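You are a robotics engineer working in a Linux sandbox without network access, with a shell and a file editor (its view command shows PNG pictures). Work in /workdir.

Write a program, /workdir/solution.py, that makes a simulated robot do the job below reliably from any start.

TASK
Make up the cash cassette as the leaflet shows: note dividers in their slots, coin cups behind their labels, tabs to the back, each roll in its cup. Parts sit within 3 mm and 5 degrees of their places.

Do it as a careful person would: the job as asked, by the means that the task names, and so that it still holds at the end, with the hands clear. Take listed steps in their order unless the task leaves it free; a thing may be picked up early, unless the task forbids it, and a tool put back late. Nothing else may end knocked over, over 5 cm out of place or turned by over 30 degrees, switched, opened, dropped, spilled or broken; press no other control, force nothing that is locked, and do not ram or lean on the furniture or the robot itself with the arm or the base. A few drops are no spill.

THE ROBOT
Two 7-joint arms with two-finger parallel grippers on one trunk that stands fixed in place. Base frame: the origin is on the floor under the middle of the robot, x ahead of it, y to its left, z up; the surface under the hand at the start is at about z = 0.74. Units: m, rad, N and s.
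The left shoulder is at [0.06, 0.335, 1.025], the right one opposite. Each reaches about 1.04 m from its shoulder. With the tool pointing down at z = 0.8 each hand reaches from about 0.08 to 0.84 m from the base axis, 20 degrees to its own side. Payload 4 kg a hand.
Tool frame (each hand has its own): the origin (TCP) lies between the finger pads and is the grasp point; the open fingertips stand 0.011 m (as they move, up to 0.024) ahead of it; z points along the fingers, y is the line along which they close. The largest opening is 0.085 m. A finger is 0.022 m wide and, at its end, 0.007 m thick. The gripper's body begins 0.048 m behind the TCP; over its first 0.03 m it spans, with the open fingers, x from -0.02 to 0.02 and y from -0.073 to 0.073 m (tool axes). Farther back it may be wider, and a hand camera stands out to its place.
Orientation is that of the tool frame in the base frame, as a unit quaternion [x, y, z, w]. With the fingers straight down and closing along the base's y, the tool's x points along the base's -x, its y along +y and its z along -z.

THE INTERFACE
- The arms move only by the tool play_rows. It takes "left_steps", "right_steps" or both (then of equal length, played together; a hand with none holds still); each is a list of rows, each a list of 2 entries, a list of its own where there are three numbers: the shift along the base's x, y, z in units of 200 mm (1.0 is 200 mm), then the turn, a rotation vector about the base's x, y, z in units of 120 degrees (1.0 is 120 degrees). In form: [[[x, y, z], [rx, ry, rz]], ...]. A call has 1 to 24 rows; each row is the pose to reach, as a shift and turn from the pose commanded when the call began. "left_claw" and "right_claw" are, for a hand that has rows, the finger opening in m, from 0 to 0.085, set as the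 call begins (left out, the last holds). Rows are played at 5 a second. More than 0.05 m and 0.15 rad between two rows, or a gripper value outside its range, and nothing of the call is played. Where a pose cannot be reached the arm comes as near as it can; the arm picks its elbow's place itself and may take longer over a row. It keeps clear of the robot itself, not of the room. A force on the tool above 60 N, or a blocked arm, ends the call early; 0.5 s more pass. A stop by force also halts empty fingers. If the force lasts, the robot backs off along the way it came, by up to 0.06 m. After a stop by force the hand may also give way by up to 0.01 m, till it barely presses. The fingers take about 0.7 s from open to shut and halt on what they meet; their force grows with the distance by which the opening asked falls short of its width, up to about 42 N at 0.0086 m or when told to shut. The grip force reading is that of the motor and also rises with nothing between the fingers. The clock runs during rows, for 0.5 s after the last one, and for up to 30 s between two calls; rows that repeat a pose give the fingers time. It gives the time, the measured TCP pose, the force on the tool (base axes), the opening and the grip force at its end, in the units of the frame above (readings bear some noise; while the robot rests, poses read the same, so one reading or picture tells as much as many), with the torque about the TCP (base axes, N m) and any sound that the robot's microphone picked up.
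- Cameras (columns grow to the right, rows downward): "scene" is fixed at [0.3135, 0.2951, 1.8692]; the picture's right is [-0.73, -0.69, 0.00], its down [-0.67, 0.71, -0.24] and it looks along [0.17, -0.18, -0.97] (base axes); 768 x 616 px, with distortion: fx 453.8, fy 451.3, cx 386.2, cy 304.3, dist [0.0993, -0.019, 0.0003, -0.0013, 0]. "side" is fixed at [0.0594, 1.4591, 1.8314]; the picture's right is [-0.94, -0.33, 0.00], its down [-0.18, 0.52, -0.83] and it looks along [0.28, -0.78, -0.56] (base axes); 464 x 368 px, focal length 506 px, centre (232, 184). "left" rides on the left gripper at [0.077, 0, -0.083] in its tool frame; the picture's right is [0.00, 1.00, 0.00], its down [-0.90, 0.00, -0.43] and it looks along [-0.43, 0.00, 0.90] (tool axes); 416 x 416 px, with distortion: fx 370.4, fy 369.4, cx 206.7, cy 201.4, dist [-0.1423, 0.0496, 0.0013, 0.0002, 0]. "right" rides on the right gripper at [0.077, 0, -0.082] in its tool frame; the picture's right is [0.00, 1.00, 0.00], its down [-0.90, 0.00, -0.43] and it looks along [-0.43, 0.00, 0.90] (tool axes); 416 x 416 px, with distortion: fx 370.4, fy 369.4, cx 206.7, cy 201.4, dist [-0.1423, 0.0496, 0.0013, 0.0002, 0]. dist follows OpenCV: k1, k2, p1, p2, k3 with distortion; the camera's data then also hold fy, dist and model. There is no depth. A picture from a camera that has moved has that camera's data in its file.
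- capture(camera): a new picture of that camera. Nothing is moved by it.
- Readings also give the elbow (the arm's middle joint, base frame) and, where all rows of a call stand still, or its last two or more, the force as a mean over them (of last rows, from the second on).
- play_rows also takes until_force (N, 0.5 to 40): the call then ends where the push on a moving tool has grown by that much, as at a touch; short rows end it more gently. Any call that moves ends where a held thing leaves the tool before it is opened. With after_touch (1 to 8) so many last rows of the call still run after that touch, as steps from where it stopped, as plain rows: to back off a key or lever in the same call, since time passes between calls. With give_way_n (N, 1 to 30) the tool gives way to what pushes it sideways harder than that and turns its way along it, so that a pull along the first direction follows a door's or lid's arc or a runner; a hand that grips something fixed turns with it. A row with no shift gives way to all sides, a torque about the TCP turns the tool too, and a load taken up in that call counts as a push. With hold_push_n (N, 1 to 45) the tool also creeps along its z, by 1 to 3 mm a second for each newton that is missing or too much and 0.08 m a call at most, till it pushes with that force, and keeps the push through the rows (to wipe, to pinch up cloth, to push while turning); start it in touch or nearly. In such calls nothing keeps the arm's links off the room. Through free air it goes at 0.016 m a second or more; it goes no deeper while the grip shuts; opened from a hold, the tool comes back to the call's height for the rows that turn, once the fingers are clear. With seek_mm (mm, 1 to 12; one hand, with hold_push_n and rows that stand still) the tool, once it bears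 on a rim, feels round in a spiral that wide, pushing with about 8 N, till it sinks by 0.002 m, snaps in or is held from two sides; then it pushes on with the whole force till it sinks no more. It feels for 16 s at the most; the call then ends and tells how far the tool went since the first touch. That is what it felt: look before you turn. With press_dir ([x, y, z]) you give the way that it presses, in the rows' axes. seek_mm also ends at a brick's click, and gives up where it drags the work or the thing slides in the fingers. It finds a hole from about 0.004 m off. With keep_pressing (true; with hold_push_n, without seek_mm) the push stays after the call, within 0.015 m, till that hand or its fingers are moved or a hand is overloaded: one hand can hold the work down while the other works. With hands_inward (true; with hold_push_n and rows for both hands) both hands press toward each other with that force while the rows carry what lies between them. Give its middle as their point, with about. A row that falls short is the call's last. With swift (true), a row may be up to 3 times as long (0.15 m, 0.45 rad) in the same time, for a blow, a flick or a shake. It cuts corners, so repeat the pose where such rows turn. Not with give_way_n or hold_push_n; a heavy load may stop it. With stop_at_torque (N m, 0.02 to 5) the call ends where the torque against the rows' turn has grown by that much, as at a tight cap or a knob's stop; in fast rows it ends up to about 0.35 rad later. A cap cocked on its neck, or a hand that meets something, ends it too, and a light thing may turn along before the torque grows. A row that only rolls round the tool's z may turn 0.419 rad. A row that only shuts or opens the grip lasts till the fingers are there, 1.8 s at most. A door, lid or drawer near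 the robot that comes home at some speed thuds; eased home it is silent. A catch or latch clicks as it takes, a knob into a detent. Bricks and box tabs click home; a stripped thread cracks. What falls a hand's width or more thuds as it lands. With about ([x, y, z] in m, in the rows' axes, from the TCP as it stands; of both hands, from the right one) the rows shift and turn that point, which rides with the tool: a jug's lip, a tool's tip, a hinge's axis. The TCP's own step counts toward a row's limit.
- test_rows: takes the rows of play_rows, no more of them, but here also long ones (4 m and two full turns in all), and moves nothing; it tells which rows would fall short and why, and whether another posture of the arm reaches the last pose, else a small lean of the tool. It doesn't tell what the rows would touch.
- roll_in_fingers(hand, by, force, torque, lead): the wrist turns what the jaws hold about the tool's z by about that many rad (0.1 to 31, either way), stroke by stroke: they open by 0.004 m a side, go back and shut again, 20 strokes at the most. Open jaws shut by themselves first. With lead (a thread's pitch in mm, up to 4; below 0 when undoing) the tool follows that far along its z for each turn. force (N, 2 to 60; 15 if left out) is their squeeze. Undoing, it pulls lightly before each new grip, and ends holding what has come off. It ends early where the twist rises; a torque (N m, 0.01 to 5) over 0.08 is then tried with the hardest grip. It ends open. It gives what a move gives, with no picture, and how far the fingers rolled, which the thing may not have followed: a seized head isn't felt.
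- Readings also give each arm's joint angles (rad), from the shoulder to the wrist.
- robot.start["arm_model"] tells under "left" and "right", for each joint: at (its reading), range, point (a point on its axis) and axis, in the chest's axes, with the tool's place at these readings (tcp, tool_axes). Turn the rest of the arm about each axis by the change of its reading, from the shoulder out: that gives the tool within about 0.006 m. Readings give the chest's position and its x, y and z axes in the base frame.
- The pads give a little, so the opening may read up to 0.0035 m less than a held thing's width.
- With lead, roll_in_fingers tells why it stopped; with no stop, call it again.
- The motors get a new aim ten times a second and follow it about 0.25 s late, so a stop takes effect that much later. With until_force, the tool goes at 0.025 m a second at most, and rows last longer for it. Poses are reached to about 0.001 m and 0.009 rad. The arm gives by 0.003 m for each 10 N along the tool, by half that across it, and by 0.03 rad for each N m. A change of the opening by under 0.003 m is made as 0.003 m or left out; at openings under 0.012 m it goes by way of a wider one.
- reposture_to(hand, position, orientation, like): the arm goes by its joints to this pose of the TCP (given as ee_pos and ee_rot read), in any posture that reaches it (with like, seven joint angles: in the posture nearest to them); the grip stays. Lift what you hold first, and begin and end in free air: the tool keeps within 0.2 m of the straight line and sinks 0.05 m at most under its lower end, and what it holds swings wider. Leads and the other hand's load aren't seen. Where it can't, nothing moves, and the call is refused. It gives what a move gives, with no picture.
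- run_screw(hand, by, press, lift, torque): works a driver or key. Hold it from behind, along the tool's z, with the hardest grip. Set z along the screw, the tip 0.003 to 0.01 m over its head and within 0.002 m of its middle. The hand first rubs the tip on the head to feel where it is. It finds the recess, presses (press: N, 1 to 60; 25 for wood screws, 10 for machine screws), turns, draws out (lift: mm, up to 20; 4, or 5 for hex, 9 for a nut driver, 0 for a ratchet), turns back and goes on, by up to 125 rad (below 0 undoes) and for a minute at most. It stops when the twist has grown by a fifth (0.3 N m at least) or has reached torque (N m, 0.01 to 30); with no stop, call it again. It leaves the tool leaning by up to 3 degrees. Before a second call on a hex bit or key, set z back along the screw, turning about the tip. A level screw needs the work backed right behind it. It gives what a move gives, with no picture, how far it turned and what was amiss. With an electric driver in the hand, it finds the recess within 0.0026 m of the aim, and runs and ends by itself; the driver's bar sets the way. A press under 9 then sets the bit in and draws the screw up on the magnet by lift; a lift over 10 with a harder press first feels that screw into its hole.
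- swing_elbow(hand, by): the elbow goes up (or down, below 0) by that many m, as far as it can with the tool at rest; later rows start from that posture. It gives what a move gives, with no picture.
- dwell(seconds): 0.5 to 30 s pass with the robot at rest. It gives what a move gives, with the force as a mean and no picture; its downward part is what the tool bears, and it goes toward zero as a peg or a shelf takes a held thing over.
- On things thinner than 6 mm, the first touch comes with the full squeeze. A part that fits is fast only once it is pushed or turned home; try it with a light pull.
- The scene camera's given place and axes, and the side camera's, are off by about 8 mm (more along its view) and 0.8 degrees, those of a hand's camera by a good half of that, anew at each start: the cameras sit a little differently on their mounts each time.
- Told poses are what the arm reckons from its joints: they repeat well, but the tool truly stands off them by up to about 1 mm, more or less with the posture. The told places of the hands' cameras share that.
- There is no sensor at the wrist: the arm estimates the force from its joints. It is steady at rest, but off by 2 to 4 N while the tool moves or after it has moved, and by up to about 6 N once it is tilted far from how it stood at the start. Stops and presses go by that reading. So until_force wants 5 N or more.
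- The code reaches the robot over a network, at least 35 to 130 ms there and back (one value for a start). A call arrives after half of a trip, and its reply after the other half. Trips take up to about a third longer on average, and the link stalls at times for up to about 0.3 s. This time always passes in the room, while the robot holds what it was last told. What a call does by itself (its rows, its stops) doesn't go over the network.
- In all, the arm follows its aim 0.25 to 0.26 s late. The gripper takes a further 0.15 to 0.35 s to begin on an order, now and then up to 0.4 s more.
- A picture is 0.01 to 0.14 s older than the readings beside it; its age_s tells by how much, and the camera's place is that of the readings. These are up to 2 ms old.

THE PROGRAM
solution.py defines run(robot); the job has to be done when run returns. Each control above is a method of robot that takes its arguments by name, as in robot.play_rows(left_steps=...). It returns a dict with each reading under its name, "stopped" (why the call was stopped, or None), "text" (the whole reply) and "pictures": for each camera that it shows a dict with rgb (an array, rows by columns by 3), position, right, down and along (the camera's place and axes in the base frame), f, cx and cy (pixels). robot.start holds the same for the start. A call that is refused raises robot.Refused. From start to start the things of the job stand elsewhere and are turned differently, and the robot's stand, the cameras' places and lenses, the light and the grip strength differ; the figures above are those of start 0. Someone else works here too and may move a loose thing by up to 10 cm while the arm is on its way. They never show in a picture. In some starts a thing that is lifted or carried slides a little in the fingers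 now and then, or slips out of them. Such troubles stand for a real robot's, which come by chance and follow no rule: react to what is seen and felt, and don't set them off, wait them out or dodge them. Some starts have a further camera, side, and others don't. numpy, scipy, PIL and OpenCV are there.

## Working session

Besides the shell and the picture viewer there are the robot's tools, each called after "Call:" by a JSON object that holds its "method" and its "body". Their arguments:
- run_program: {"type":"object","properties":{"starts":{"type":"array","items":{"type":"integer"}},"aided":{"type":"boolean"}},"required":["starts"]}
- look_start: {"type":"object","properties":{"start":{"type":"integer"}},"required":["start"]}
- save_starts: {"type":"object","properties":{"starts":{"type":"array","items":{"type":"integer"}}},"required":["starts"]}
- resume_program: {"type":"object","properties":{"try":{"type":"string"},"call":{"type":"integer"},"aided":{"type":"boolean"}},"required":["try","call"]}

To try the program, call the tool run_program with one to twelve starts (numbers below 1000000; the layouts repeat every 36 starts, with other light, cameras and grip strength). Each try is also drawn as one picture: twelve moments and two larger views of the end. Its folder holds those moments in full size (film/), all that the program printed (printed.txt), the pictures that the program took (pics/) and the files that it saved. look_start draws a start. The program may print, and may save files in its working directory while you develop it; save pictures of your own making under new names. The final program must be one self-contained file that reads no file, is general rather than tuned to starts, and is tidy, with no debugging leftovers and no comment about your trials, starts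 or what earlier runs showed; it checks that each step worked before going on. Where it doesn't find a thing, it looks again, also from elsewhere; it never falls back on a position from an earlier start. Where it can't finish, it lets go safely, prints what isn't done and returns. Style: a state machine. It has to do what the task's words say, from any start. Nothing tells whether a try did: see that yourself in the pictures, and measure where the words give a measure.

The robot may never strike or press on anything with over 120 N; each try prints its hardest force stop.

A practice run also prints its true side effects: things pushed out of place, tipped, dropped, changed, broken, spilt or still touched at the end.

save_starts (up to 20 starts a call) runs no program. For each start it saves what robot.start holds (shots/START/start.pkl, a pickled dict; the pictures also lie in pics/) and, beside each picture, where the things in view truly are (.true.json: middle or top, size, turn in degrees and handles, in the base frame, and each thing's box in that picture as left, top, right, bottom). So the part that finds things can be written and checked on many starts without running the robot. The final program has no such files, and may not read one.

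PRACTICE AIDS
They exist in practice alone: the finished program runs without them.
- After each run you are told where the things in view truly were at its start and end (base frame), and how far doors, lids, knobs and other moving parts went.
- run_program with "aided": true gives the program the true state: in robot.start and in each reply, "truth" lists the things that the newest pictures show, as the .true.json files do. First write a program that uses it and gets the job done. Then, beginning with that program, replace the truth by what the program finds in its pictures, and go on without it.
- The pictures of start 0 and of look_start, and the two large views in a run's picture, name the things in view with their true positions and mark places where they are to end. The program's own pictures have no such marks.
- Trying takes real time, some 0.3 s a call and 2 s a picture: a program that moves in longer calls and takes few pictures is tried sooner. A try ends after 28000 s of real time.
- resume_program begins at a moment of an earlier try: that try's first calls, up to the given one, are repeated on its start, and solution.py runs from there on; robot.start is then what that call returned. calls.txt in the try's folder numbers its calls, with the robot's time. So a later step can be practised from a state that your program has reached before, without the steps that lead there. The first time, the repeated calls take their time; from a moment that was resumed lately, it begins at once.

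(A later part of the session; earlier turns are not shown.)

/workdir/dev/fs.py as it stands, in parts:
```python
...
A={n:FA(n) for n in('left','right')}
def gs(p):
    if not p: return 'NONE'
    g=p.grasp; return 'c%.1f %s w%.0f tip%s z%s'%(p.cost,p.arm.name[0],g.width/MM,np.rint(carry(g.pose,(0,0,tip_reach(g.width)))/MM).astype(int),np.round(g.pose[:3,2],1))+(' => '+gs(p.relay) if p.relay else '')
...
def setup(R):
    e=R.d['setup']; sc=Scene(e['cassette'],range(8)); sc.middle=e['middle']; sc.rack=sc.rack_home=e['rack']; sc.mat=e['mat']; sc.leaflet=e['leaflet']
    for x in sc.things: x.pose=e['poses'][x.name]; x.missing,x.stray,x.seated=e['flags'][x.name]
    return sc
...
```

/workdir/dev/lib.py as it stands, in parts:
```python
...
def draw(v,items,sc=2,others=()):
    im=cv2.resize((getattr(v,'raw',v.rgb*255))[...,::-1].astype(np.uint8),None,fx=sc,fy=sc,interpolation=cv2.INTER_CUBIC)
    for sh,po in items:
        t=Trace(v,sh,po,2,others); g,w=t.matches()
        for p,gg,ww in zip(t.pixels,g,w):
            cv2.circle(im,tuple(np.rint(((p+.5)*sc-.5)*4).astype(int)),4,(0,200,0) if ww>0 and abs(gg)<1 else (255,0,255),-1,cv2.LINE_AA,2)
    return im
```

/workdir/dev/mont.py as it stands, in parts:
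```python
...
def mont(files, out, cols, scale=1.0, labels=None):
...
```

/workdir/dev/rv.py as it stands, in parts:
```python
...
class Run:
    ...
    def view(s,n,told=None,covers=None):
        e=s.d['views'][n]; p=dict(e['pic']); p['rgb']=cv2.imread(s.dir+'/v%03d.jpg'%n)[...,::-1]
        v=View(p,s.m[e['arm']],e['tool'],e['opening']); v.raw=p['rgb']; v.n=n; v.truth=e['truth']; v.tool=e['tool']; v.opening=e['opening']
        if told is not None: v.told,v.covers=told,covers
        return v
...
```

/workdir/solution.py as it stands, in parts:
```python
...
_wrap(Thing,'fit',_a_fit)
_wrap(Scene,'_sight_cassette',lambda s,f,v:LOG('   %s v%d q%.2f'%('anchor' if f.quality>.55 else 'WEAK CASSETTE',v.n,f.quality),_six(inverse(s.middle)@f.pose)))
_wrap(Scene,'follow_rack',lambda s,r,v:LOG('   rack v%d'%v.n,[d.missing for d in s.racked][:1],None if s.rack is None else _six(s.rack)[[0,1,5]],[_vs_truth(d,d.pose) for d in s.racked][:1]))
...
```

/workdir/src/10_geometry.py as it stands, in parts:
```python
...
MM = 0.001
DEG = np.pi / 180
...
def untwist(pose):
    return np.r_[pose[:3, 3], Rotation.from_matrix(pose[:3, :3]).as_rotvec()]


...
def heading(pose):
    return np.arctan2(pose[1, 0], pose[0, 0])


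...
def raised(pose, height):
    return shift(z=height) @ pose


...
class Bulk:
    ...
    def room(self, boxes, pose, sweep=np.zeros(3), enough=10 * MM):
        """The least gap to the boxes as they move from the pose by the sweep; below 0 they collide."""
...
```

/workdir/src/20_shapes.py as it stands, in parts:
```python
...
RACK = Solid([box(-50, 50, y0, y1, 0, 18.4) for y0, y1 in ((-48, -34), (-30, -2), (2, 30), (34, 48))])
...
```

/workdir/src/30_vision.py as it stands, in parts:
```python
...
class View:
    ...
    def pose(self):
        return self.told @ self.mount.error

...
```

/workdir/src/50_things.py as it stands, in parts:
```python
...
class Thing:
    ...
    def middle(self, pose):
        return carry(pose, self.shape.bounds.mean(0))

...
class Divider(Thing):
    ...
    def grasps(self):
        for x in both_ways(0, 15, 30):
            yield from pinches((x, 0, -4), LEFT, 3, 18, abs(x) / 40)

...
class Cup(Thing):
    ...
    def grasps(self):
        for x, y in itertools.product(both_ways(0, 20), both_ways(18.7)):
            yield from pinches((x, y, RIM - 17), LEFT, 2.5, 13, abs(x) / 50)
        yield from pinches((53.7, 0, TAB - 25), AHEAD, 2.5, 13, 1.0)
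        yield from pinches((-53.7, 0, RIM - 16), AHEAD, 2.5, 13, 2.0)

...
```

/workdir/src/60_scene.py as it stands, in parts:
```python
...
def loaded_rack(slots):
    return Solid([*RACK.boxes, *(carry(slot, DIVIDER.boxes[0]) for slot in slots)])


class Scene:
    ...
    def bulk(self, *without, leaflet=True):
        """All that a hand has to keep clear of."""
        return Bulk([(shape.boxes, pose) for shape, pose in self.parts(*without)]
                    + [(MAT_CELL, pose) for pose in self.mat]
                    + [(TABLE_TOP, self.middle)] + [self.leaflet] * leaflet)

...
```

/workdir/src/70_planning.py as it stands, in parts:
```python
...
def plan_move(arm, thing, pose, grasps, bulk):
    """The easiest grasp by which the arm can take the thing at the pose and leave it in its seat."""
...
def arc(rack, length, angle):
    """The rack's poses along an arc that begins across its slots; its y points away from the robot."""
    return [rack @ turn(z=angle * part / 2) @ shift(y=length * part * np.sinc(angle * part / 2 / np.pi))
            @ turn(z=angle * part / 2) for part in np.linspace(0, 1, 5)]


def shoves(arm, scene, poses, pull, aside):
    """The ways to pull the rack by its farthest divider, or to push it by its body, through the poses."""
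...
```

Call:
{"method": "run_program", "body": {"starts": [66,60,63,45,37,58,59,69,70,55,67,71]}}

```text
start 66: the program ran to its end; ended at 157 s after 59 calls; force stops 0; side effects: float divider0 is still touched; picture: runs/015_start66/film.png
truly, at the start (base frame, m): note divider middle [0.832, -0.396, 0.769], turned -97.0 degrees; note divider middle [0.864, -0.4, 0.769], turned -97.0 degrees; note divider middle [0.896, -0.404, 0.769], turned -97.0 degrees; one cent cup middle [0.751, 0.246, 0.767], turned -86.0 degrees; two cent cup middle [0.554, 0.412, 0.767], turned -94.0 degrees; five cent cup middle [0.591, 0.343, 0.767], turned -92.0 degrees; ten cent cup middle [0.57, 0.188, 0.767], turned -96.0 degrees; twenty cent cup middle [0.776, 0.314, 0.767], turned -93.0 degrees; fifty cent cup middle [0.691, 0.444, 0.767], turned -109.0 degrees; one euro cup middle [0.602, 0.269, 0.767], turned -80.0 degrees; two euro cup middle [0.744, 0.181, 0.767], turned -90.0 degrees; one cent roll middle [0.563, -0.43, 0.758], turned -98.0 degrees; two cent roll middle [0.668, -0.494, 0.76], turned -98.0 degrees; five cent roll middle [0.688, -0.346, 0.761], turned -98.0 degrees; ten cent roll middle [0.571, -0.379, 0.76], turned -98.0 degrees; twenty cent roll middle [0.674, -0.445, 0.761], turned -98.0 degrees
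truly, at the end (base frame, m): note divider middle [0.746, -0.138, 0.813], turned 180.0 degrees; note divider middle [0.822, -0.383, 0.769], turned -126.0 degrees; note divider middle [0.846, -0.402, 0.769], turned -127.0 degrees; one cent cup middle [0.751, 0.246, 0.767], turned -86.0 degrees; two cent cup middle [0.554, 0.412, 0.767], turned -94.0 degrees; five cent cup middle [0.591, 0.343, 0.767], turned -92.0 degrees; ten cent cup middle [0.57, 0.188, 0.767], turned -96.0 degrees; twenty cent cup middle [0.776, 0.314, 0.767], turned -93.0 degrees; fifty cent cup middle [0.691, 0.444, 0.767], turned -109.0 degrees; one euro cup middle [0.602, 0.269, 0.767], turned -80.0 degrees; two euro cup middle [0.744, 0.181, 0.767], turned -90.0 degrees; one cent roll middle [0.563, -0.43, 0.758], turned -98.0 degrees; two cent roll middle [0.668, -0.494, 0.76], turned -98.0 degrees; five cent roll middle [0.688, -0.346, 0.761], turned -98.0 degrees; ten cent roll middle [0.571, -0.379, 0.76], turned -98.0 degrees; twenty cent roll middle [0.674, -0.445, 0.761], turned -98.0 degrees
lf.scene.follow_cassette(*views) else []
                    ~~~~~~~~~~~~~~~~~~~~~~~~~~^^^^^^^^
  File "solution.py", line 1249, in follow_cassette
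    fine = self._sight_cassette(close, NUDGE / 2)
  File "solution.py", line 2188, in g
    r=f(self,*a,**k); after(self,r,*a,**k); return r
                      ~~~~~^^^^^^^^^^^^^^^
TypeError: <lambda>() takes 3 positional arguments but 4 were given

t156 rightD:p

start 60: the program ran to its end; ended at 136 s after 51 calls; force stops 0; side effects: float divider0 is still touched; picture: runs/015_start60/film.png
truly, at the start (base frame, m): note divider middle [0.783, -0.302, 0.769], turned -129.0 degrees; note divider middle [0.808, -0.321, 0.769], turned -129.0 degrees; note divider middle [0.833, -0.341, 0.769], turned -129.0 degrees; one cent cup middle [0.63, 0.302, 0.767], turned -87.0 degrees; two cent cup middle [0.492, 0.466, 0.767], turned -75.0 degrees; five cent cup middle [0.475, 0.387, 0.767], turned -91.0 degrees; ten cent cup middle [0.46, 0.231, 0.767], turned -86.0 degrees; twenty cent cup middle [0.681, 0.372, 0.767], turned -79.0 degrees; fifty cent cup middle [0.626, 0.44, 0.767], turned -87.0 degrees; one euro cup middle [0.473, 0.315, 0.767], turned -88.0 degrees; two euro cup middle [0.646, 0.232, 0.767], turned -90.0 degrees; one cent roll middle [0.479, -0.358, 0.758], turned -84.0 degrees; two cent roll middle [0.596, -0.395, 0.76], turned -84.0 degrees; five cent roll middle [0.581, -0.246, 0.761], turned -84.0 degrees; ten cent roll middle [0.474, -0.307, 0.76], turned -84.0 degrees; twenty cent roll middle [0.591, -0.346, 0.761], turned -84.0 degrees
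truly, at the end (base frame, m): note divider middle [0.646, -0.088, 0.812], turned 180.0 degrees; note divider middle [0.808, -0.322, 0.769], turned -129.0 degrees; note divider middle [0.833, -0.341, 0.769], turned -129.0 degrees; one cent cup middle [0.63, 0.302, 0.767], turned -87.0 degrees; two cent cup middle [0.492, 0.466, 0.767], turned -75.0 degrees; five cent cup middle [0.475, 0.387, 0.767], turned -91.0 degrees; ten cent cup middle [0.46, 0.231, 0.767], turned -86.0 degrees; twenty cent cup middle [0.681, 0.372, 0.767], turned -79.0 degrees; fifty cent cup middle [0.626, 0.44, 0.767], turned -87.0 degrees; one euro cup middle [0.473, 0.315, 0.767], turned -88.0 degrees; two euro cup middle [0.646, 0.232, 0.767], turned -90.0 degrees; one cent roll middle [0.479, -0.358, 0.758], turned -84.0 degrees; two cent roll middle [0.596, -0.395, 0.76], turned -84.0 degrees; five cent roll middle [0.581, -0.246, 0.761], turned -84.0 degrees; ten cent roll middle [0.474, -0.307, 0.76], turned -84.0 degrees; twenty cent roll middle [0.591, -0.346, 0.761], turned -84.0 degrees
lf.scene.follow_cassette(*views) else []
                    ~~~~~~~~~~~~~~~~~~~~~~~~~~^^^^^^^^
  File "solution.py", line 1249, in follow_cassette
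    fine = self._sight_cassette(close, NUDGE / 2)
  File "solution.py", line 2188, in g
    r=f(self,*a,**k); after(self,r,*a,**k); return r
                      ~~~~~^^^^^^^^^^^^^^^
TypeError: <lambda>() takes 3 positional arguments but 4 were given

t135

start 63: the program ran to its end; ended at 134 s after 48 calls; force stops 0; side effects: float divider0 is still touched; picture: runs/015_start63/film.png
truly, at the start (base frame, m): note divider middle [0.705, -0.308, 0.769], turned -57.0 degrees; note divider middle [0.731, -0.291, 0.769], turned -57.0 degrees; note divider middle [0.758, -0.273, 0.769], turned -57.0 degrees; one cent cup middle [0.652, 0.305, 0.767], turned -95.0 degrees; two cent cup middle [0.464, 0.465, 0.767], turned 102.0 degrees; five cent cup middle [0.483, 0.386, 0.767], turned -83.0 degrees; ten cent cup middle [0.467, 0.22, 0.767], turned -95.0 degrees; twenty cent cup middle [0.616, 0.382, 0.767], turned -87.0 degrees; fifty cent cup middle [0.645, 0.486, 0.767], turned -99.0 degrees; one euro cup middle [0.481, 0.3, 0.767], turned -94.0 degrees; two euro cup middle [0.609, 0.22, 0.767], turned -92.0 degrees; one cent roll middle [0.472, -0.37, 0.758], turned -87.0 degrees; two cent roll middle [0.586, -0.412, 0.76], turned -87.0 degrees; five cent roll middle [0.579, -0.263, 0.761], turned -87.0 degrees; ten cent roll middle [0.469, -0.318, 0.76], turned -87.0 degrees; twenty cent roll middle [0.584, -0.363, 0.761], turned -87.0 degrees
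truly, at the end (base frame, m): note divider middle [0.646, -0.088, 0.829], turned 0.0 degrees; note divider middle [0.731, -0.291, 0.769], turned -57.0 degrees; note divider middle [0.758, -0.273, 0.769], turned -57.0 degrees; one cent cup middle [0.652, 0.305, 0.767], turned -95.0 degrees; two cent cup middle [0.464, 0.465, 0.767], turned 102.0 degrees; five cent cup middle [0.483, 0.386, 0.767], turned -83.0 degrees; ten cent cup middle [0.467, 0.22, 0.767], turned -95.0 degrees; twenty cent cup middle [0.616, 0.382, 0.767], turned -87.0 degrees; fifty cent cup middle [0.645, 0.486, 0.767], turned -99.0 degrees; one euro cup middle [0.481, 0.3, 0.767], turned -94.0 degrees; two euro cup middle [0.609, 0.22, 0.767], turned -92.0 degrees; one cent roll middle [0.472, -0.37, 0.758], turned -87.0 degrees; two cent roll middle [0.586, -0.412, 0.76], turned -87.0 degrees; five cent roll middle [0.579, -0.263, 0.761], turned -87.0 degrees; ten cent roll middle [0.469, -0.318, 0.76], turned -87.0 degrees; twenty cent roll middle [0.584, -0.363, 0.761], turned -87.0 degrees
lf.scene.follow_cassette(*views) else []
                    ~~~~~~~~~~~~~~~~~~~~~~~~~~^^^^^^^^
  File "solution.py", line 1249, in follow_cassette
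    fine = self._sight_cassette(close, NUDGE / 2)
  File "solution.py", line 2188, in g
    r=f(self,*a,**k); after(self,r,*a,**k); return r
                      ~~~~~^^^^^^^^^^^^^^^
TypeError: <lambda>() takes 3 positional arguments but 4 were given

t133

start 45: the program ran to its end; ended at 213 s after 106 calls; force stops 0; side effects: none; picture: runs/015_start45/film.png
truly, at the start (base frame, m): note divider middle [0.782, -0.26, 0.769], turned -85.0 degrees; note divider middle [0.814, -0.257, 0.769], turned -85.0 degrees; note divider middle [0.846, -0.254, 0.769], turned -85.0 degrees; one cent cup middle [0.761, 0.397, 0.767], turned -95.0 degrees; two cent cup middle [0.579, 0.551, 0.767], turned -99.0 degrees; five cent cup middle [0.584, 0.473, 0.767], turned -81.0 degrees; ten cent cup middle [0.574, 0.342, 0.767], turned -92.0 degrees; twenty cent cup middle [0.758, 0.471, 0.767], turned -88.0 degrees; fifty cent cup middle [0.774, 0.557, 0.767], turned -58.0 degrees; one euro cup middle [0.586, 0.403, 0.767], turned -87.0 degrees; two euro cup middle [0.767, 0.329, 0.767], turned -93.0 degrees; one cent roll middle [0.564, -0.233, 0.758], turned -96.0 degrees; two cent roll middle [0.671, -0.292, 0.76], turned -96.0 degrees; five cent roll middle [0.685, -0.143, 0.761], turned -96.0 degrees; ten cent roll middle [0.569, -0.182, 0.76], turned -96.0 degrees; twenty cent roll middle [0.676, -0.243, 0.761], turned -96.0 degrees
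truly, at the end (base frame, m): note divider middle [0.782, -0.26, 0.769], turned -85.0 degrees; note divider middle [0.814, -0.257, 0.769], turned -85.0 degrees; note divider middle [0.846, -0.254, 0.769], turned -85.0 degrees; one cent cup middle [0.761, 0.397, 0.767], turned -95.0 degrees; two cent cup middle [0.579, 0.551, 0.767], turned -99.0 degrees; five cent cup middle [0.584, 0.473, 0.767], turned -81.0 degrees; ten cent cup middle [0.574, 0.342, 0.767], turned -92.0 degrees; twenty cent cup middle [0.758, 0.471, 0.767], turned -88.0 degrees; fifty cent cup middle [0.774, 0.557, 0.767], turned -58.0 degrees; one euro cup middle [0.586, 0.403, 0.767], turned -87.0 degrees; two euro cup middle [0.767, 0.329, 0.767], turned -93.0 degrees; one cent roll middle [0.564, -0.233, 0.758], turned -96.0 degrees; two cent roll middle [0.671, -0.292, 0.76], turned -96.0 degrees; five cent roll middle [0.685, -0.143, 0.761], turned -96.0 degrees; ten cent roll middle [0.569, -0.182, 0.76], turned -96.0 degrees; twenty cent roll middle [0.676, -0.243, 0.761], turned -96.0 degrees
Not done: right note divider, middle note divider, left note divider, 1 ct cup, 2 ct cup, 5 ct cup, 10 ct cup, 20 ct cup, 50 ct cup, 1 euro cup, 2 euro cup, 1 ct roll, 2 ct roll, 5 ct roll, 10 ct roll, 20 ct roll, 50 ct roll, 1 euro roll, 2 euro roll
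t213 rightD:NNNNNNNNNNNN; middleD:NNNNNNNNNNN; leftD:NNNNNNNNNNN

start 37: the program ran to its end; ended at 160 s after 60 calls; force stops 0; side effects: float divider0 is still touched; picture: runs/015_start37/film.png
truly, at the start (base frame, m): note divider middle [0.853, -0.315, 0.769], turned -82.0 degrees; note divider middle [0.885, -0.311, 0.769], turned -82.0 degrees; note divider middle [0.917, -0.306, 0.769], turned -82.0 degrees; one cent cup middle [0.738, 0.31, 0.767], turned -88.0 degrees; two cent cup middle [0.599, 0.49, 0.767], turned -80.0 degrees; five cent cup middle [0.598, 0.407, 0.767], turned -79.0 degrees; ten cent cup middle [0.559, 0.219, 0.767], turned -92.0 degrees; twenty cent cup middle [0.841, 0.371, 0.767], turned -86.0 degrees; fifty cent cup middle [0.748, 0.446, 0.767], turned -75.0 degrees; one euro cup middle [0.567, 0.295, 0.767], turned -84.0 degrees; two euro cup middle [0.758, 0.225, 0.767], turned -93.0 degrees; one cent roll middle [0.575, -0.345, 0.758], turned -87.0 degrees; two cent roll middle [0.689, -0.388, 0.76], turned -87.0 degrees; five cent roll middle [0.681, -0.238, 0.761], turned -87.0 degrees; ten cent roll middle [0.572, -0.294, 0.76], turned -87.0 degrees; twenty cent roll middle [0.686, -0.338, 0.761], turned -87.0 degrees
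truly, at the end (base frame, m): note divider middle [0.746, -0.087, 0.833], turned 0.0 degrees; note divider middle [0.848, -0.325, 0.769], turned -52.0 degrees; note divider middle [0.875, -0.304, 0.769], turned -52.0 degrees; one cent cup middle [0.738, 0.31, 0.767], turned -88.0 degrees; two cent cup middle [0.599, 0.49, 0.767], turned -80.0 degrees; five cent cup middle [0.598, 0.407, 0.767], turned -79.0 degrees; ten cent cup middle [0.559, 0.219, 0.767], turned -92.0 degrees; twenty cent cup middle [0.841, 0.371, 0.767], turned -86.0 degrees; fifty cent cup middle [0.748, 0.446, 0.767], turned -75.0 degrees; one euro cup middle [0.567, 0.295, 0.767], turned -84.0 degrees; two euro cup middle [0.758, 0.225, 0.767], turned -93.0 degrees; one cent roll middle [0.575, -0.345, 0.758], turned -87.0 degrees; two cent roll middle [0.689, -0.388, 0.76], turned -87.0 degrees; five cent roll middle [0.681, -0.238, 0.761], turned -87.0 degrees; ten cent roll middle [0.572, -0.294, 0.76], turned -87.0 degrees; twenty cent roll middle [0.686, -0.338, 0.761], turned -87.0 degrees
lf.scene.follow_cassette(*views) else []
                    ~~~~~~~~~~~~~~~~~~~~~~~~~~^^^^^^^^
  File "solution.py", line 1249, in follow_cassette
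    fine = self._sight_cassette(close, NUDGE / 2)
  File "solution.py", line 2188, in g
    r=f(self,*a,**k); after(self,r,*a,**k); return r
                      ~~~~~^^^^^^^^^^^^^^^
TypeError: <lambda>() takes 3 positional arguments but 4 were given

t159 rightD:p

start 58: the program ran to its end; ended at 161 s after 59 calls; force stops 0; side effects: float divider0 is still touched; picture: runs/015_start58/film.png
truly, at the start (base frame, m): note divider middle [0.883, -0.264, 0.769], turned -90.0 degrees; note divider middle [0.915, -0.264, 0.769], turned -90.0 degrees; note divider middle [0.947, -0.264, 0.769], turned -90.0 degrees; one cent cup middle [0.768, 0.351, 0.767], turned -96.0 degrees; two cent cup middle [0.557, 0.511, 0.767], turned -96.0 degrees; five cent cup middle [0.596, 0.436, 0.767], turned -84.0 degrees; ten cent cup middle [0.571, 0.282, 0.767], turned -103.0 degrees; twenty cent cup middle [0.794, 0.421, 0.767], turned -89.0 degrees; fifty cent cup middle [0.689, 0.535, 0.767], turned -118.0 degrees; one euro cup middle [0.578, 0.371, 0.767], turned -89.0 degrees; two euro cup middle [0.719, 0.282, 0.767], turned -97.0 degrees; one cent roll middle [0.577, -0.327, 0.758], turned -82.0 degrees; two cent roll middle [0.694, -0.36, 0.76], turned -82.0 degrees; five cent roll middle [0.675, -0.212, 0.761], turned -82.0 degrees; ten cent roll middle [0.57, -0.276, 0.76], turned -82.0 degrees; twenty cent roll middle [0.688, -0.311, 0.761], turned -82.0 degrees
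truly, at the end (base frame, m): note divider middle [0.746, -0.037, 0.816], turned 180.0 degrees; note divider middle [0.868, -0.247, 0.769], turned -129.0 degrees; note divider middle [0.891, -0.266, 0.769], turned -129.0 degrees; one cent cup middle [0.768, 0.351, 0.767], turned -96.0 degrees; two cent cup middle [0.557, 0.511, 0.767], turned -96.0 degrees; five cent cup middle [0.596, 0.436, 0.767], turned -84.0 degrees; ten cent cup middle [0.571, 0.282, 0.767], turned -103.0 degrees; twenty cent cup middle [0.794, 0.421, 0.767], turned -89.0 degrees; fifty cent cup middle [0.689, 0.535, 0.767], turned -118.0 degrees; one euro cup middle [0.578, 0.371, 0.767], turned -89.0 degrees; two euro cup middle [0.719, 0.282, 0.767], turned -97.0 degrees; one cent roll middle [0.577, -0.327, 0.758], turned -82.0 degrees; two cent roll middle [0.694, -0.36, 0.76], turned -82.0 degrees; five cent roll middle [0.675, -0.212, 0.761], turned -82.0 degrees; ten cent roll middle [0.57, -0.276, 0.76], turned -82.0 degrees; twenty cent roll middle [0.688, -0.311, 0.761], turned -82.0 degrees
lf.scene.follow_cassette(*views) else []
                    ~~~~~~~~~~~~~~~~~~~~~~~~~~^^^^^^^^
  File "solution.py", line 1249, in follow_cassette
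    fine = self._sight_cassette(close, NUDGE / 2)
  File "solution.py", line 2188, in g
    r=f(self,*a,**k); after(self,r,*a,**k); return r
                      ~~~~~^^^^^^^^^^^^^^^
TypeError: <lambda>() takes 3 positional arguments but 4 were given

t160 rightD:p

start 59: the program ran to its end; ended at 158 s after 60 calls; force stops 0; side effects: float divider0 is still touched; picture: runs/015_start59/film.png
truly, at the start (base frame, m): note divider middle [0.821, -0.348, 0.769], turned -79.0 degrees; note divider middle [0.852, -0.341, 0.769], turned -79.0 degrees; note divider middle [0.883, -0.335, 0.769], turned -79.0 degrees; one cent cup middle [0.728, 0.298, 0.767], turned -86.0 degrees; two cent cup middle [0.585, 0.474, 0.767], turned 62.0 degrees; five cent cup middle [0.596, 0.364, 0.767], turned -88.0 degrees; ten cent cup middle [0.593, 0.24, 0.767], turned -87.0 degrees; twenty cent cup middle [0.836, 0.373, 0.767], turned -91.0 degrees; fifty cent cup middle [0.729, 0.46, 0.767], turned -78.0 degrees; one euro cup middle [0.585, 0.302, 0.767], turned -89.0 degrees; two euro cup middle [0.73, 0.232, 0.767], turned -93.0 degrees; one cent roll middle [0.563, -0.372, 0.758], turned -88.0 degrees; two cent roll middle [0.677, -0.417, 0.76], turned -88.0 degrees; five cent roll middle [0.671, -0.267, 0.761], turned -88.0 degrees; ten cent roll middle [0.561, -0.321, 0.76], turned -88.0 degrees; twenty cent roll middle [0.675, -0.367, 0.761], turned -88.0 degrees
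truly, at the end (base frame, m): note divider middle [0.746, -0.088, 0.832], turned 0.0 degrees; note divider middle [0.813, -0.355, 0.769], turned -64.0 degrees; note divider middle [0.84, -0.341, 0.769], turned -64.0 degrees; one cent cup middle [0.728, 0.298, 0.767], turned -86.0 degrees; two cent cup middle [0.585, 0.474, 0.767], turned 62.0 degrees; five cent cup middle [0.596, 0.364, 0.767], turned -88.0 degrees; ten cent cup middle [0.593, 0.24, 0.767], turned -87.0 degrees; twenty cent cup middle [0.836, 0.373, 0.767], turned -91.0 degrees; fifty cent cup middle [0.729, 0.46, 0.767], turned -78.0 degrees; one euro cup middle [0.585, 0.302, 0.767], turned -89.0 degrees; two euro cup middle [0.73, 0.232, 0.767], turned -93.0 degrees; one cent roll middle [0.563, -0.372, 0.758], turned -88.0 degrees; two cent roll middle [0.677, -0.417, 0.76], turned -88.0 degrees; five cent roll middle [0.671, -0.267, 0.761], turned -88.0 degrees; ten cent roll middle [0.561, -0.321, 0.76], turned -88.0 degrees; twenty cent roll middle [0.675, -0.367, 0.761], turned -88.0 degrees
lf.scene.follow_cassette(*views) else []
                    ~~~~~~~~~~~~~~~~~~~~~~~~~~^^^^^^^^
  File "solution.py", line 1249, in follow_cassette
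    fine = self._sight_cassette(close, NUDGE / 2)
  File "solution.py", line 2188, in g
    r=f(self,*a,**k); after(self,r,*a,**k); return r
                      ~~~~~^^^^^^^^^^^^^^^
TypeError: <lambda>() takes 3 positional arguments but 4 were given

t157 rightD:p

start 69: the program ran to its end; ended at 145 s after 56 calls; force stops 0; side effects: float divider0 is still touched; picture: runs/015_start69/film.png
truly, at the start (base frame, m): note divider middle [0.636, -0.314, 0.769], turned -79.0 degrees; note divider middle [0.667, -0.308, 0.769], turned -79.0 degrees; note divider middle [0.698, -0.302, 0.769], turned -79.0 degrees; one cent cup middle [0.585, 0.302, 0.767], turned -87.0 degrees; two cent cup middle [0.441, 0.484, 0.767], turned -92.0 degrees; five cent cup middle [0.427, 0.401, 0.767], turned -74.0 degrees; ten cent cup middle [0.41, 0.225, 0.767], turned -88.0 degrees; twenty cent cup middle [0.617, 0.364, 0.767], turned -87.0 degrees; fifty cent cup middle [0.579, 0.486, 0.767], turned -90.0 degrees; one euro cup middle [0.451, 0.288, 0.767], turned -91.0 degrees; two euro cup middle [0.598, 0.232, 0.767], turned -102.0 degrees; one cent roll middle [0.412, -0.331, 0.758], turned -90.0 degrees; two cent roll middle [0.524, -0.38, 0.76], turned -90.0 degrees; five cent roll middle [0.525, -0.231, 0.761], turned -90.0 degrees; ten cent roll middle [0.413, -0.279, 0.76], turned -90.0 degrees; twenty cent roll middle [0.524, -0.331, 0.761], turned -90.0 degrees
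truly, at the end (base frame, m): note divider middle [0.596, -0.087, 0.811], turned -180.0 degrees; note divider middle [0.667, -0.308, 0.769], turned -79.0 degrees; note divider middle [0.698, -0.302, 0.769], turned -79.0 degrees; one cent cup middle [0.585, 0.302, 0.767], turned -87.0 degrees; two cent cup middle [0.441, 0.484, 0.767], turned -92.0 degrees; five cent cup middle [0.427, 0.401, 0.767], turned -74.0 degrees; ten cent cup middle [0.41, 0.225, 0.767], turned -88.0 degrees; twenty cent cup middle [0.617, 0.364, 0.767], turned -87.0 degrees; fifty cent cup middle [0.579, 0.486, 0.767], turned -90.0 degrees; one euro cup middle [0.451, 0.288, 0.767], turned -91.0 degrees; two euro cup middle [0.598, 0.232, 0.767], turned -102.0 degrees; one cent roll middle [0.412, -0.331, 0.758], turned -90.0 degrees; two cent roll middle [0.524, -0.38, 0.76], turned -90.0 degrees; five cent roll middle [0.525, -0.231, 0.761], turned -90.0 degrees; ten cent roll middle [0.413, -0.279, 0.76], turned -90.0 degrees; twenty cent roll middle [0.524, -0.331, 0.761], turned -90.0 degrees
lf.scene.follow_cassette(*views) else []
                    ~~~~~~~~~~~~~~~~~~~~~~~~~~^^^^^^^^
  File "solution.py", line 1249, in follow_cassette
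    fine = self._sight_cassette(close, NUDGE / 2)
  File "solution.py", line 2188, in g
    r=f(self,*a,**k); after(self,r,*a,**k); return r
                      ~~~~~^^^^^^^^^^^^^^^
TypeError: <lambda>() takes 3 positional arguments but 4 were given

t145

start 70: the program ran to its end; ended at 134 s after 49 calls; force stops 0; side effects: float divider0 is still touched; picture: runs/015_start70/film.png
truly, at the start (base frame, m): note divider middle [0.758, -0.284, 0.769], turned -108.0 degrees; note divider middle [0.789, -0.294, 0.769], turned -108.0 degrees; note divider middle [0.819, -0.304, 0.769], turned -108.0 degrees; one cent cup middle [0.726, 0.355, 0.767], turned -93.0 degrees; two cent cup middle [0.549, 0.495, 0.767], turned 99.0 degrees; five cent cup middle [0.545, 0.424, 0.767], turned -87.0 degrees; ten cent cup middle [0.544, 0.276, 0.767], turned -97.0 degrees; twenty cent cup middle [0.713, 0.428, 0.767], turned -85.0 degrees; fifty cent cup middle [0.692, 0.518, 0.767], turned -106.0 degrees; one euro cup middle [0.534, 0.351, 0.767], turned -75.0 degrees; two euro cup middle [0.707, 0.279, 0.767], turned -95.0 degrees; one cent roll middle [0.524, -0.323, 0.758], turned -90.0 degrees; two cent roll middle [0.636, -0.37, 0.76], turned -90.0 degrees; five cent roll middle [0.635, -0.221, 0.761], turned -90.0 degrees; ten cent roll middle [0.523, -0.271, 0.76], turned -90.0 degrees; twenty cent roll middle [0.636, -0.321, 0.761], turned -90.0 degrees
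truly, at the end (base frame, m): note divider middle [0.695, -0.037, 0.813], turned -180.0 degrees; note divider middle [0.788, -0.294, 0.769], turned -107.0 degrees; note divider middle [0.819, -0.303, 0.769], turned -107.0 degrees; one cent cup middle [0.726, 0.355, 0.767], turned -93.0 degrees; two cent cup middle [0.549, 0.495, 0.767], turned 99.0 degrees; five cent cup middle [0.545, 0.424, 0.767], turned -87.0 degrees; ten cent cup middle [0.544, 0.276, 0.767], turned -97.0 degrees; twenty cent cup middle [0.713, 0.428, 0.767], turned -85.0 degrees; fifty cent cup middle [0.692, 0.518, 0.767], turned -106.0 degrees; one euro cup middle [0.534, 0.351, 0.767], turned -75.0 degrees; two euro cup middle [0.707, 0.279, 0.767], turned -95.0 degrees; one cent roll middle [0.524, -0.323, 0.758], turned -90.0 degrees; two cent roll middle [0.636, -0.37, 0.76], turned -90.0 degrees; five cent roll middle [0.635, -0.221, 0.761], turned -90.0 degrees; ten cent roll middle [0.523, -0.271, 0.76], turned -90.0 degrees; twenty cent roll middle [0.636, -0.321, 0.761], turned -90.0 degrees
lf.scene.follow_cassette(*views) else []
                    ~~~~~~~~~~~~~~~~~~~~~~~~~~^^^^^^^^
  File "solution.py", line 1249, in follow_cassette
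    fine = self._sight_cassette(close, NUDGE / 2)
  File "solution.py", line 2188, in g
    r=f(self,*a,**k); after(self,r,*a,**k); return r
                      ~~~~~^^^^^^^^^^^^^^^
TypeError: <lambda>() takes 3 positional arguments but 4 were given

t134

start 55: the program ran to its end; ended at 130 s after 48 calls; force stops 0; side effects: float divider0 is still touched; picture: runs/015_start55/film.png
truly, at the start (base frame, m): note divider middle [0.711, -0.405, 0.769], turned -113.0 degrees; note divider middle [0.74, -0.417, 0.769], turned -113.0 degrees; note divider middle [0.77, -0.43, 0.769], turned -113.0 degrees; one cent cup middle [0.616, 0.202, 0.767], turned -86.0 degrees; two cent cup middle [0.464, 0.357, 0.767], turned -91.0 degrees; five cent cup middle [0.47, 0.28, 0.767], turned -104.0 degrees; ten cent cup middle [0.482, 0.134, 0.767], turned -87.0 degrees; twenty cent cup middle [0.63, 0.272, 0.767], turned -87.0 degrees; fifty cent cup middle [0.678, 0.346, 0.767], turned -101.0 degrees; one euro cup middle [0.486, 0.203, 0.767], turned -94.0 degrees; two euro cup middle [0.643, 0.134, 0.767], turned -95.0 degrees; one cent roll middle [0.463, -0.485, 0.758], turned -93.0 degrees; two cent roll middle [0.572, -0.539, 0.76], turned -93.0 degrees; five cent roll middle [0.58, -0.39, 0.761], turned -93.0 degrees; ten cent roll middle [0.466, -0.434, 0.76], turned -93.0 degrees; twenty cent roll middle [0.575, -0.49, 0.761], turned -93.0 degrees
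truly, at the end (base frame, m): note divider middle [0.645, -0.187, 0.811], turned -180.0 degrees; note divider middle [0.74, -0.417, 0.769], turned -113.0 degrees; note divider middle [0.77, -0.43, 0.769], turned -113.0 degrees; one cent cup middle [0.616, 0.202, 0.767], turned -86.0 degrees; two cent cup middle [0.464, 0.357, 0.767], turned -91.0 degrees; five cent cup middle [0.47, 0.28, 0.767], turned -104.0 degrees; ten cent cup middle [0.482, 0.134, 0.767], turned -87.0 degrees; twenty cent cup middle [0.63, 0.272, 0.767], turned -87.0 degrees; fifty cent cup middle [0.678, 0.346, 0.767], turned -101.0 degrees; one euro cup middle [0.486, 0.203, 0.767], turned -94.0 degrees; two euro cup middle [0.643, 0.134, 0.767], turned -95.0 degrees; one cent roll middle [0.463, -0.485, 0.758], turned -93.0 degrees; two cent roll middle [0.572, -0.539, 0.76], turned -93.0 degrees; five cent roll middle [0.58, -0.39, 0.761], turned -93.0 degrees; ten cent roll middle [0.466, -0.434, 0.76], turned -93.0 degrees; twenty cent roll middle [0.575, -0.49, 0.761], turned -93.0 degrees
lf.scene.follow_cassette(*views) else []
                    ~~~~~~~~~~~~~~~~~~~~~~~~~~^^^^^^^^
  File "solution.py", line 1249, in follow_cassette
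    fine = self._sight_cassette(close, NUDGE / 2)
  File "solution.py", line 2188, in g
    r=f(self,*a,**k); after(self,r,*a,**k); return r
                      ~~~~~^^^^^^^^^^^^^^^
TypeError: <lambda>() takes 3 positional arguments but 4 were given

t130

start 67: the program ran to its end; ended at 136 s after 48 calls; force stops 0; side effects: float divider0 is still touched; picture: runs/015_start67/film.png
truly, at the start (base frame, m): note divider middle [0.75, -0.377, 0.769], turned -105.0 degrees; note divider middle [0.781, -0.385, 0.769], turned -105.0 degrees; note divider middle [0.812, -0.394, 0.769], turned -105.0 degrees; one cent cup middle [0.709, 0.242, 0.767], turned -90.0 degrees; two cent cup middle [0.525, 0.419, 0.767], turned 45.0 degrees; five cent cup middle [0.561, 0.328, 0.767], turned -90.0 degrees; ten cent cup middle [0.52, 0.179, 0.767], turned -85.0 degrees; twenty cent cup middle [0.732, 0.314, 0.767], turned -90.0 degrees; fifty cent cup middle [0.701, 0.421, 0.767], turned -105.0 degrees; one euro cup middle [0.542, 0.253, 0.767], turned -85.0 degrees; two euro cup middle [0.669, 0.177, 0.767], turned -92.0 degrees; one cent roll middle [0.53, -0.421, 0.758], turned -88.0 degrees; two cent roll middle [0.644, -0.465, 0.76], turned -88.0 degrees; five cent roll middle [0.638, -0.315, 0.761], turned -88.0 degrees; ten cent roll middle [0.528, -0.369, 0.76], turned -88.0 degrees; twenty cent roll middle [0.642, -0.415, 0.761], turned -88.0 degrees
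truly, at the end (base frame, m): note divider middle [0.695, -0.138, 0.811], turned -180.0 degrees; note divider middle [0.781, -0.385, 0.769], turned -104.0 degrees; note divider middle [0.812, -0.393, 0.769], turned -104.0 degrees; one cent cup middle [0.709, 0.242, 0.767], turned -90.0 degrees; two cent cup middle [0.525, 0.419, 0.767], turned 45.0 degrees; five cent cup middle [0.561, 0.328, 0.767], turned -90.0 degrees; ten cent cup middle [0.52, 0.179, 0.767], turned -85.0 degrees; twenty cent cup middle [0.732, 0.314, 0.767], turned -90.0 degrees; fifty cent cup middle [0.701, 0.421, 0.767], turned -105.0 degrees; one euro cup middle [0.542, 0.253, 0.767], turned -85.0 degrees; two euro cup middle [0.669, 0.177, 0.767], turned -92.0 degrees; one cent roll middle [0.53, -0.421, 0.758], turned -88.0 degrees; two cent roll middle [0.644, -0.465, 0.76], turned -88.0 degrees; five cent roll middle [0.638, -0.315, 0.761], turned -88.0 degrees; ten cent roll middle [0.528, -0.369, 0.76], turned -88.0 degrees; twenty cent roll middle [0.642, -0.415, 0.761], turned -88.0 degrees
lf.scene.follow_cassette(*views) else []
                    ~~~~~~~~~~~~~~~~~~~~~~~~~~^^^^^^^^
  File "solution.py", line 1249, in follow_cassette
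    fine = self._sight_cassette(close, NUDGE / 2)
  File "solution.py", line 2188, in g
    r=f(self,*a,**k); after(self,r,*a,**k); return r
                      ~~~~~^^^^^^^^^^^^^^^
TypeError: <lambda>() takes 3 positional arguments but 4 were given

t135

start 71: the program ran to its end; ended at 143 s after 56 calls; force stops 0; side effects: float divider0 is still touched; picture: runs/015_start71/film.png
truly, at the start (base frame, m): note divider middle [0.813, -0.35, 0.769], turned -116.0 degrees; note divider middle [0.842, -0.364, 0.769], turned -116.0 degrees; note divider middle [0.87, -0.378, 0.769], turned -116.0 degrees; one cent cup middle [0.735, 0.248, 0.767], turned -82.0 degrees; two cent cup middle [0.585, 0.432, 0.767], turned -85.0 degrees; five cent cup middle [0.584, 0.344, 0.767], turned -86.0 degrees; ten cent cup middle [0.568, 0.168, 0.767], turned -93.0 degrees; twenty cent cup middle [0.743, 0.329, 0.767], turned -84.0 degrees; fifty cent cup middle [0.743, 0.415, 0.767], turned -71.0 degrees; one euro cup middle [0.587, 0.244, 0.767], turned -94.0 degrees; two euro cup middle [0.76, 0.183, 0.767], turned -93.0 degrees; one cent roll middle [0.565, -0.417, 0.758], turned -99.0 degrees; two cent roll middle [0.668, -0.482, 0.76], turned -99.0 degrees; five cent roll middle [0.691, -0.335, 0.761], turned -99.0 degrees; ten cent roll middle [0.573, -0.366, 0.76], turned -99.0 degrees; twenty cent roll middle [0.675, -0.434, 0.761], turned -99.0 degrees
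truly, at the end (base frame, m): note divider middle [0.746, -0.138, 0.808], turned -180.0 degrees; note divider middle [0.841, -0.364, 0.769], turned -116.0 degrees; note divider middle [0.87, -0.377, 0.769], turned -116.0 degrees; one cent cup middle [0.735, 0.248, 0.767], turned -82.0 degrees; two cent cup middle [0.585, 0.432, 0.767], turned -85.0 degrees; five cent cup middle [0.584, 0.344, 0.767], turned -86.0 degrees; ten cent cup middle [0.568, 0.168, 0.767], turned -93.0 degrees; twenty cent cup middle [0.743, 0.329, 0.767], turned -84.0 degrees; fifty cent cup middle [0.743, 0.415, 0.767], turned -71.0 degrees; one euro cup middle [0.587, 0.244, 0.767], turned -94.0 degrees; two euro cup middle [0.76, 0.183, 0.767], turned -93.0 degrees; one cent roll middle [0.565, -0.417, 0.758], turned -99.0 degrees; two cent roll middle [0.668, -0.482, 0.76], turned -99.0 degrees; five cent roll middle [0.691, -0.335, 0.761], turned -99.0 degrees; ten cent roll middle [0.573, -0.366, 0.76], turned -99.0 degrees; twenty cent roll middle [0.675, -0.434, 0.761], turned -99.0 degrees
lf.scene.follow_cassette(*views) else []
                    ~~~~~~~~~~~~~~~~~~~~~~~~~~^^^^^^^^
  File "solution.py", line 1249, in follow_cassette
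    fine = self._sight_cassette(close, NUDGE / 2)
  File "solution.py", line 2188, in g
    r=f(self,*a,**k); after(self,r,*a,**k); return r
                      ~~~~~^^^^^^^^^^^^^^^
TypeError: <lambda>() takes 3 positional arguments but 4 were given

t143
```

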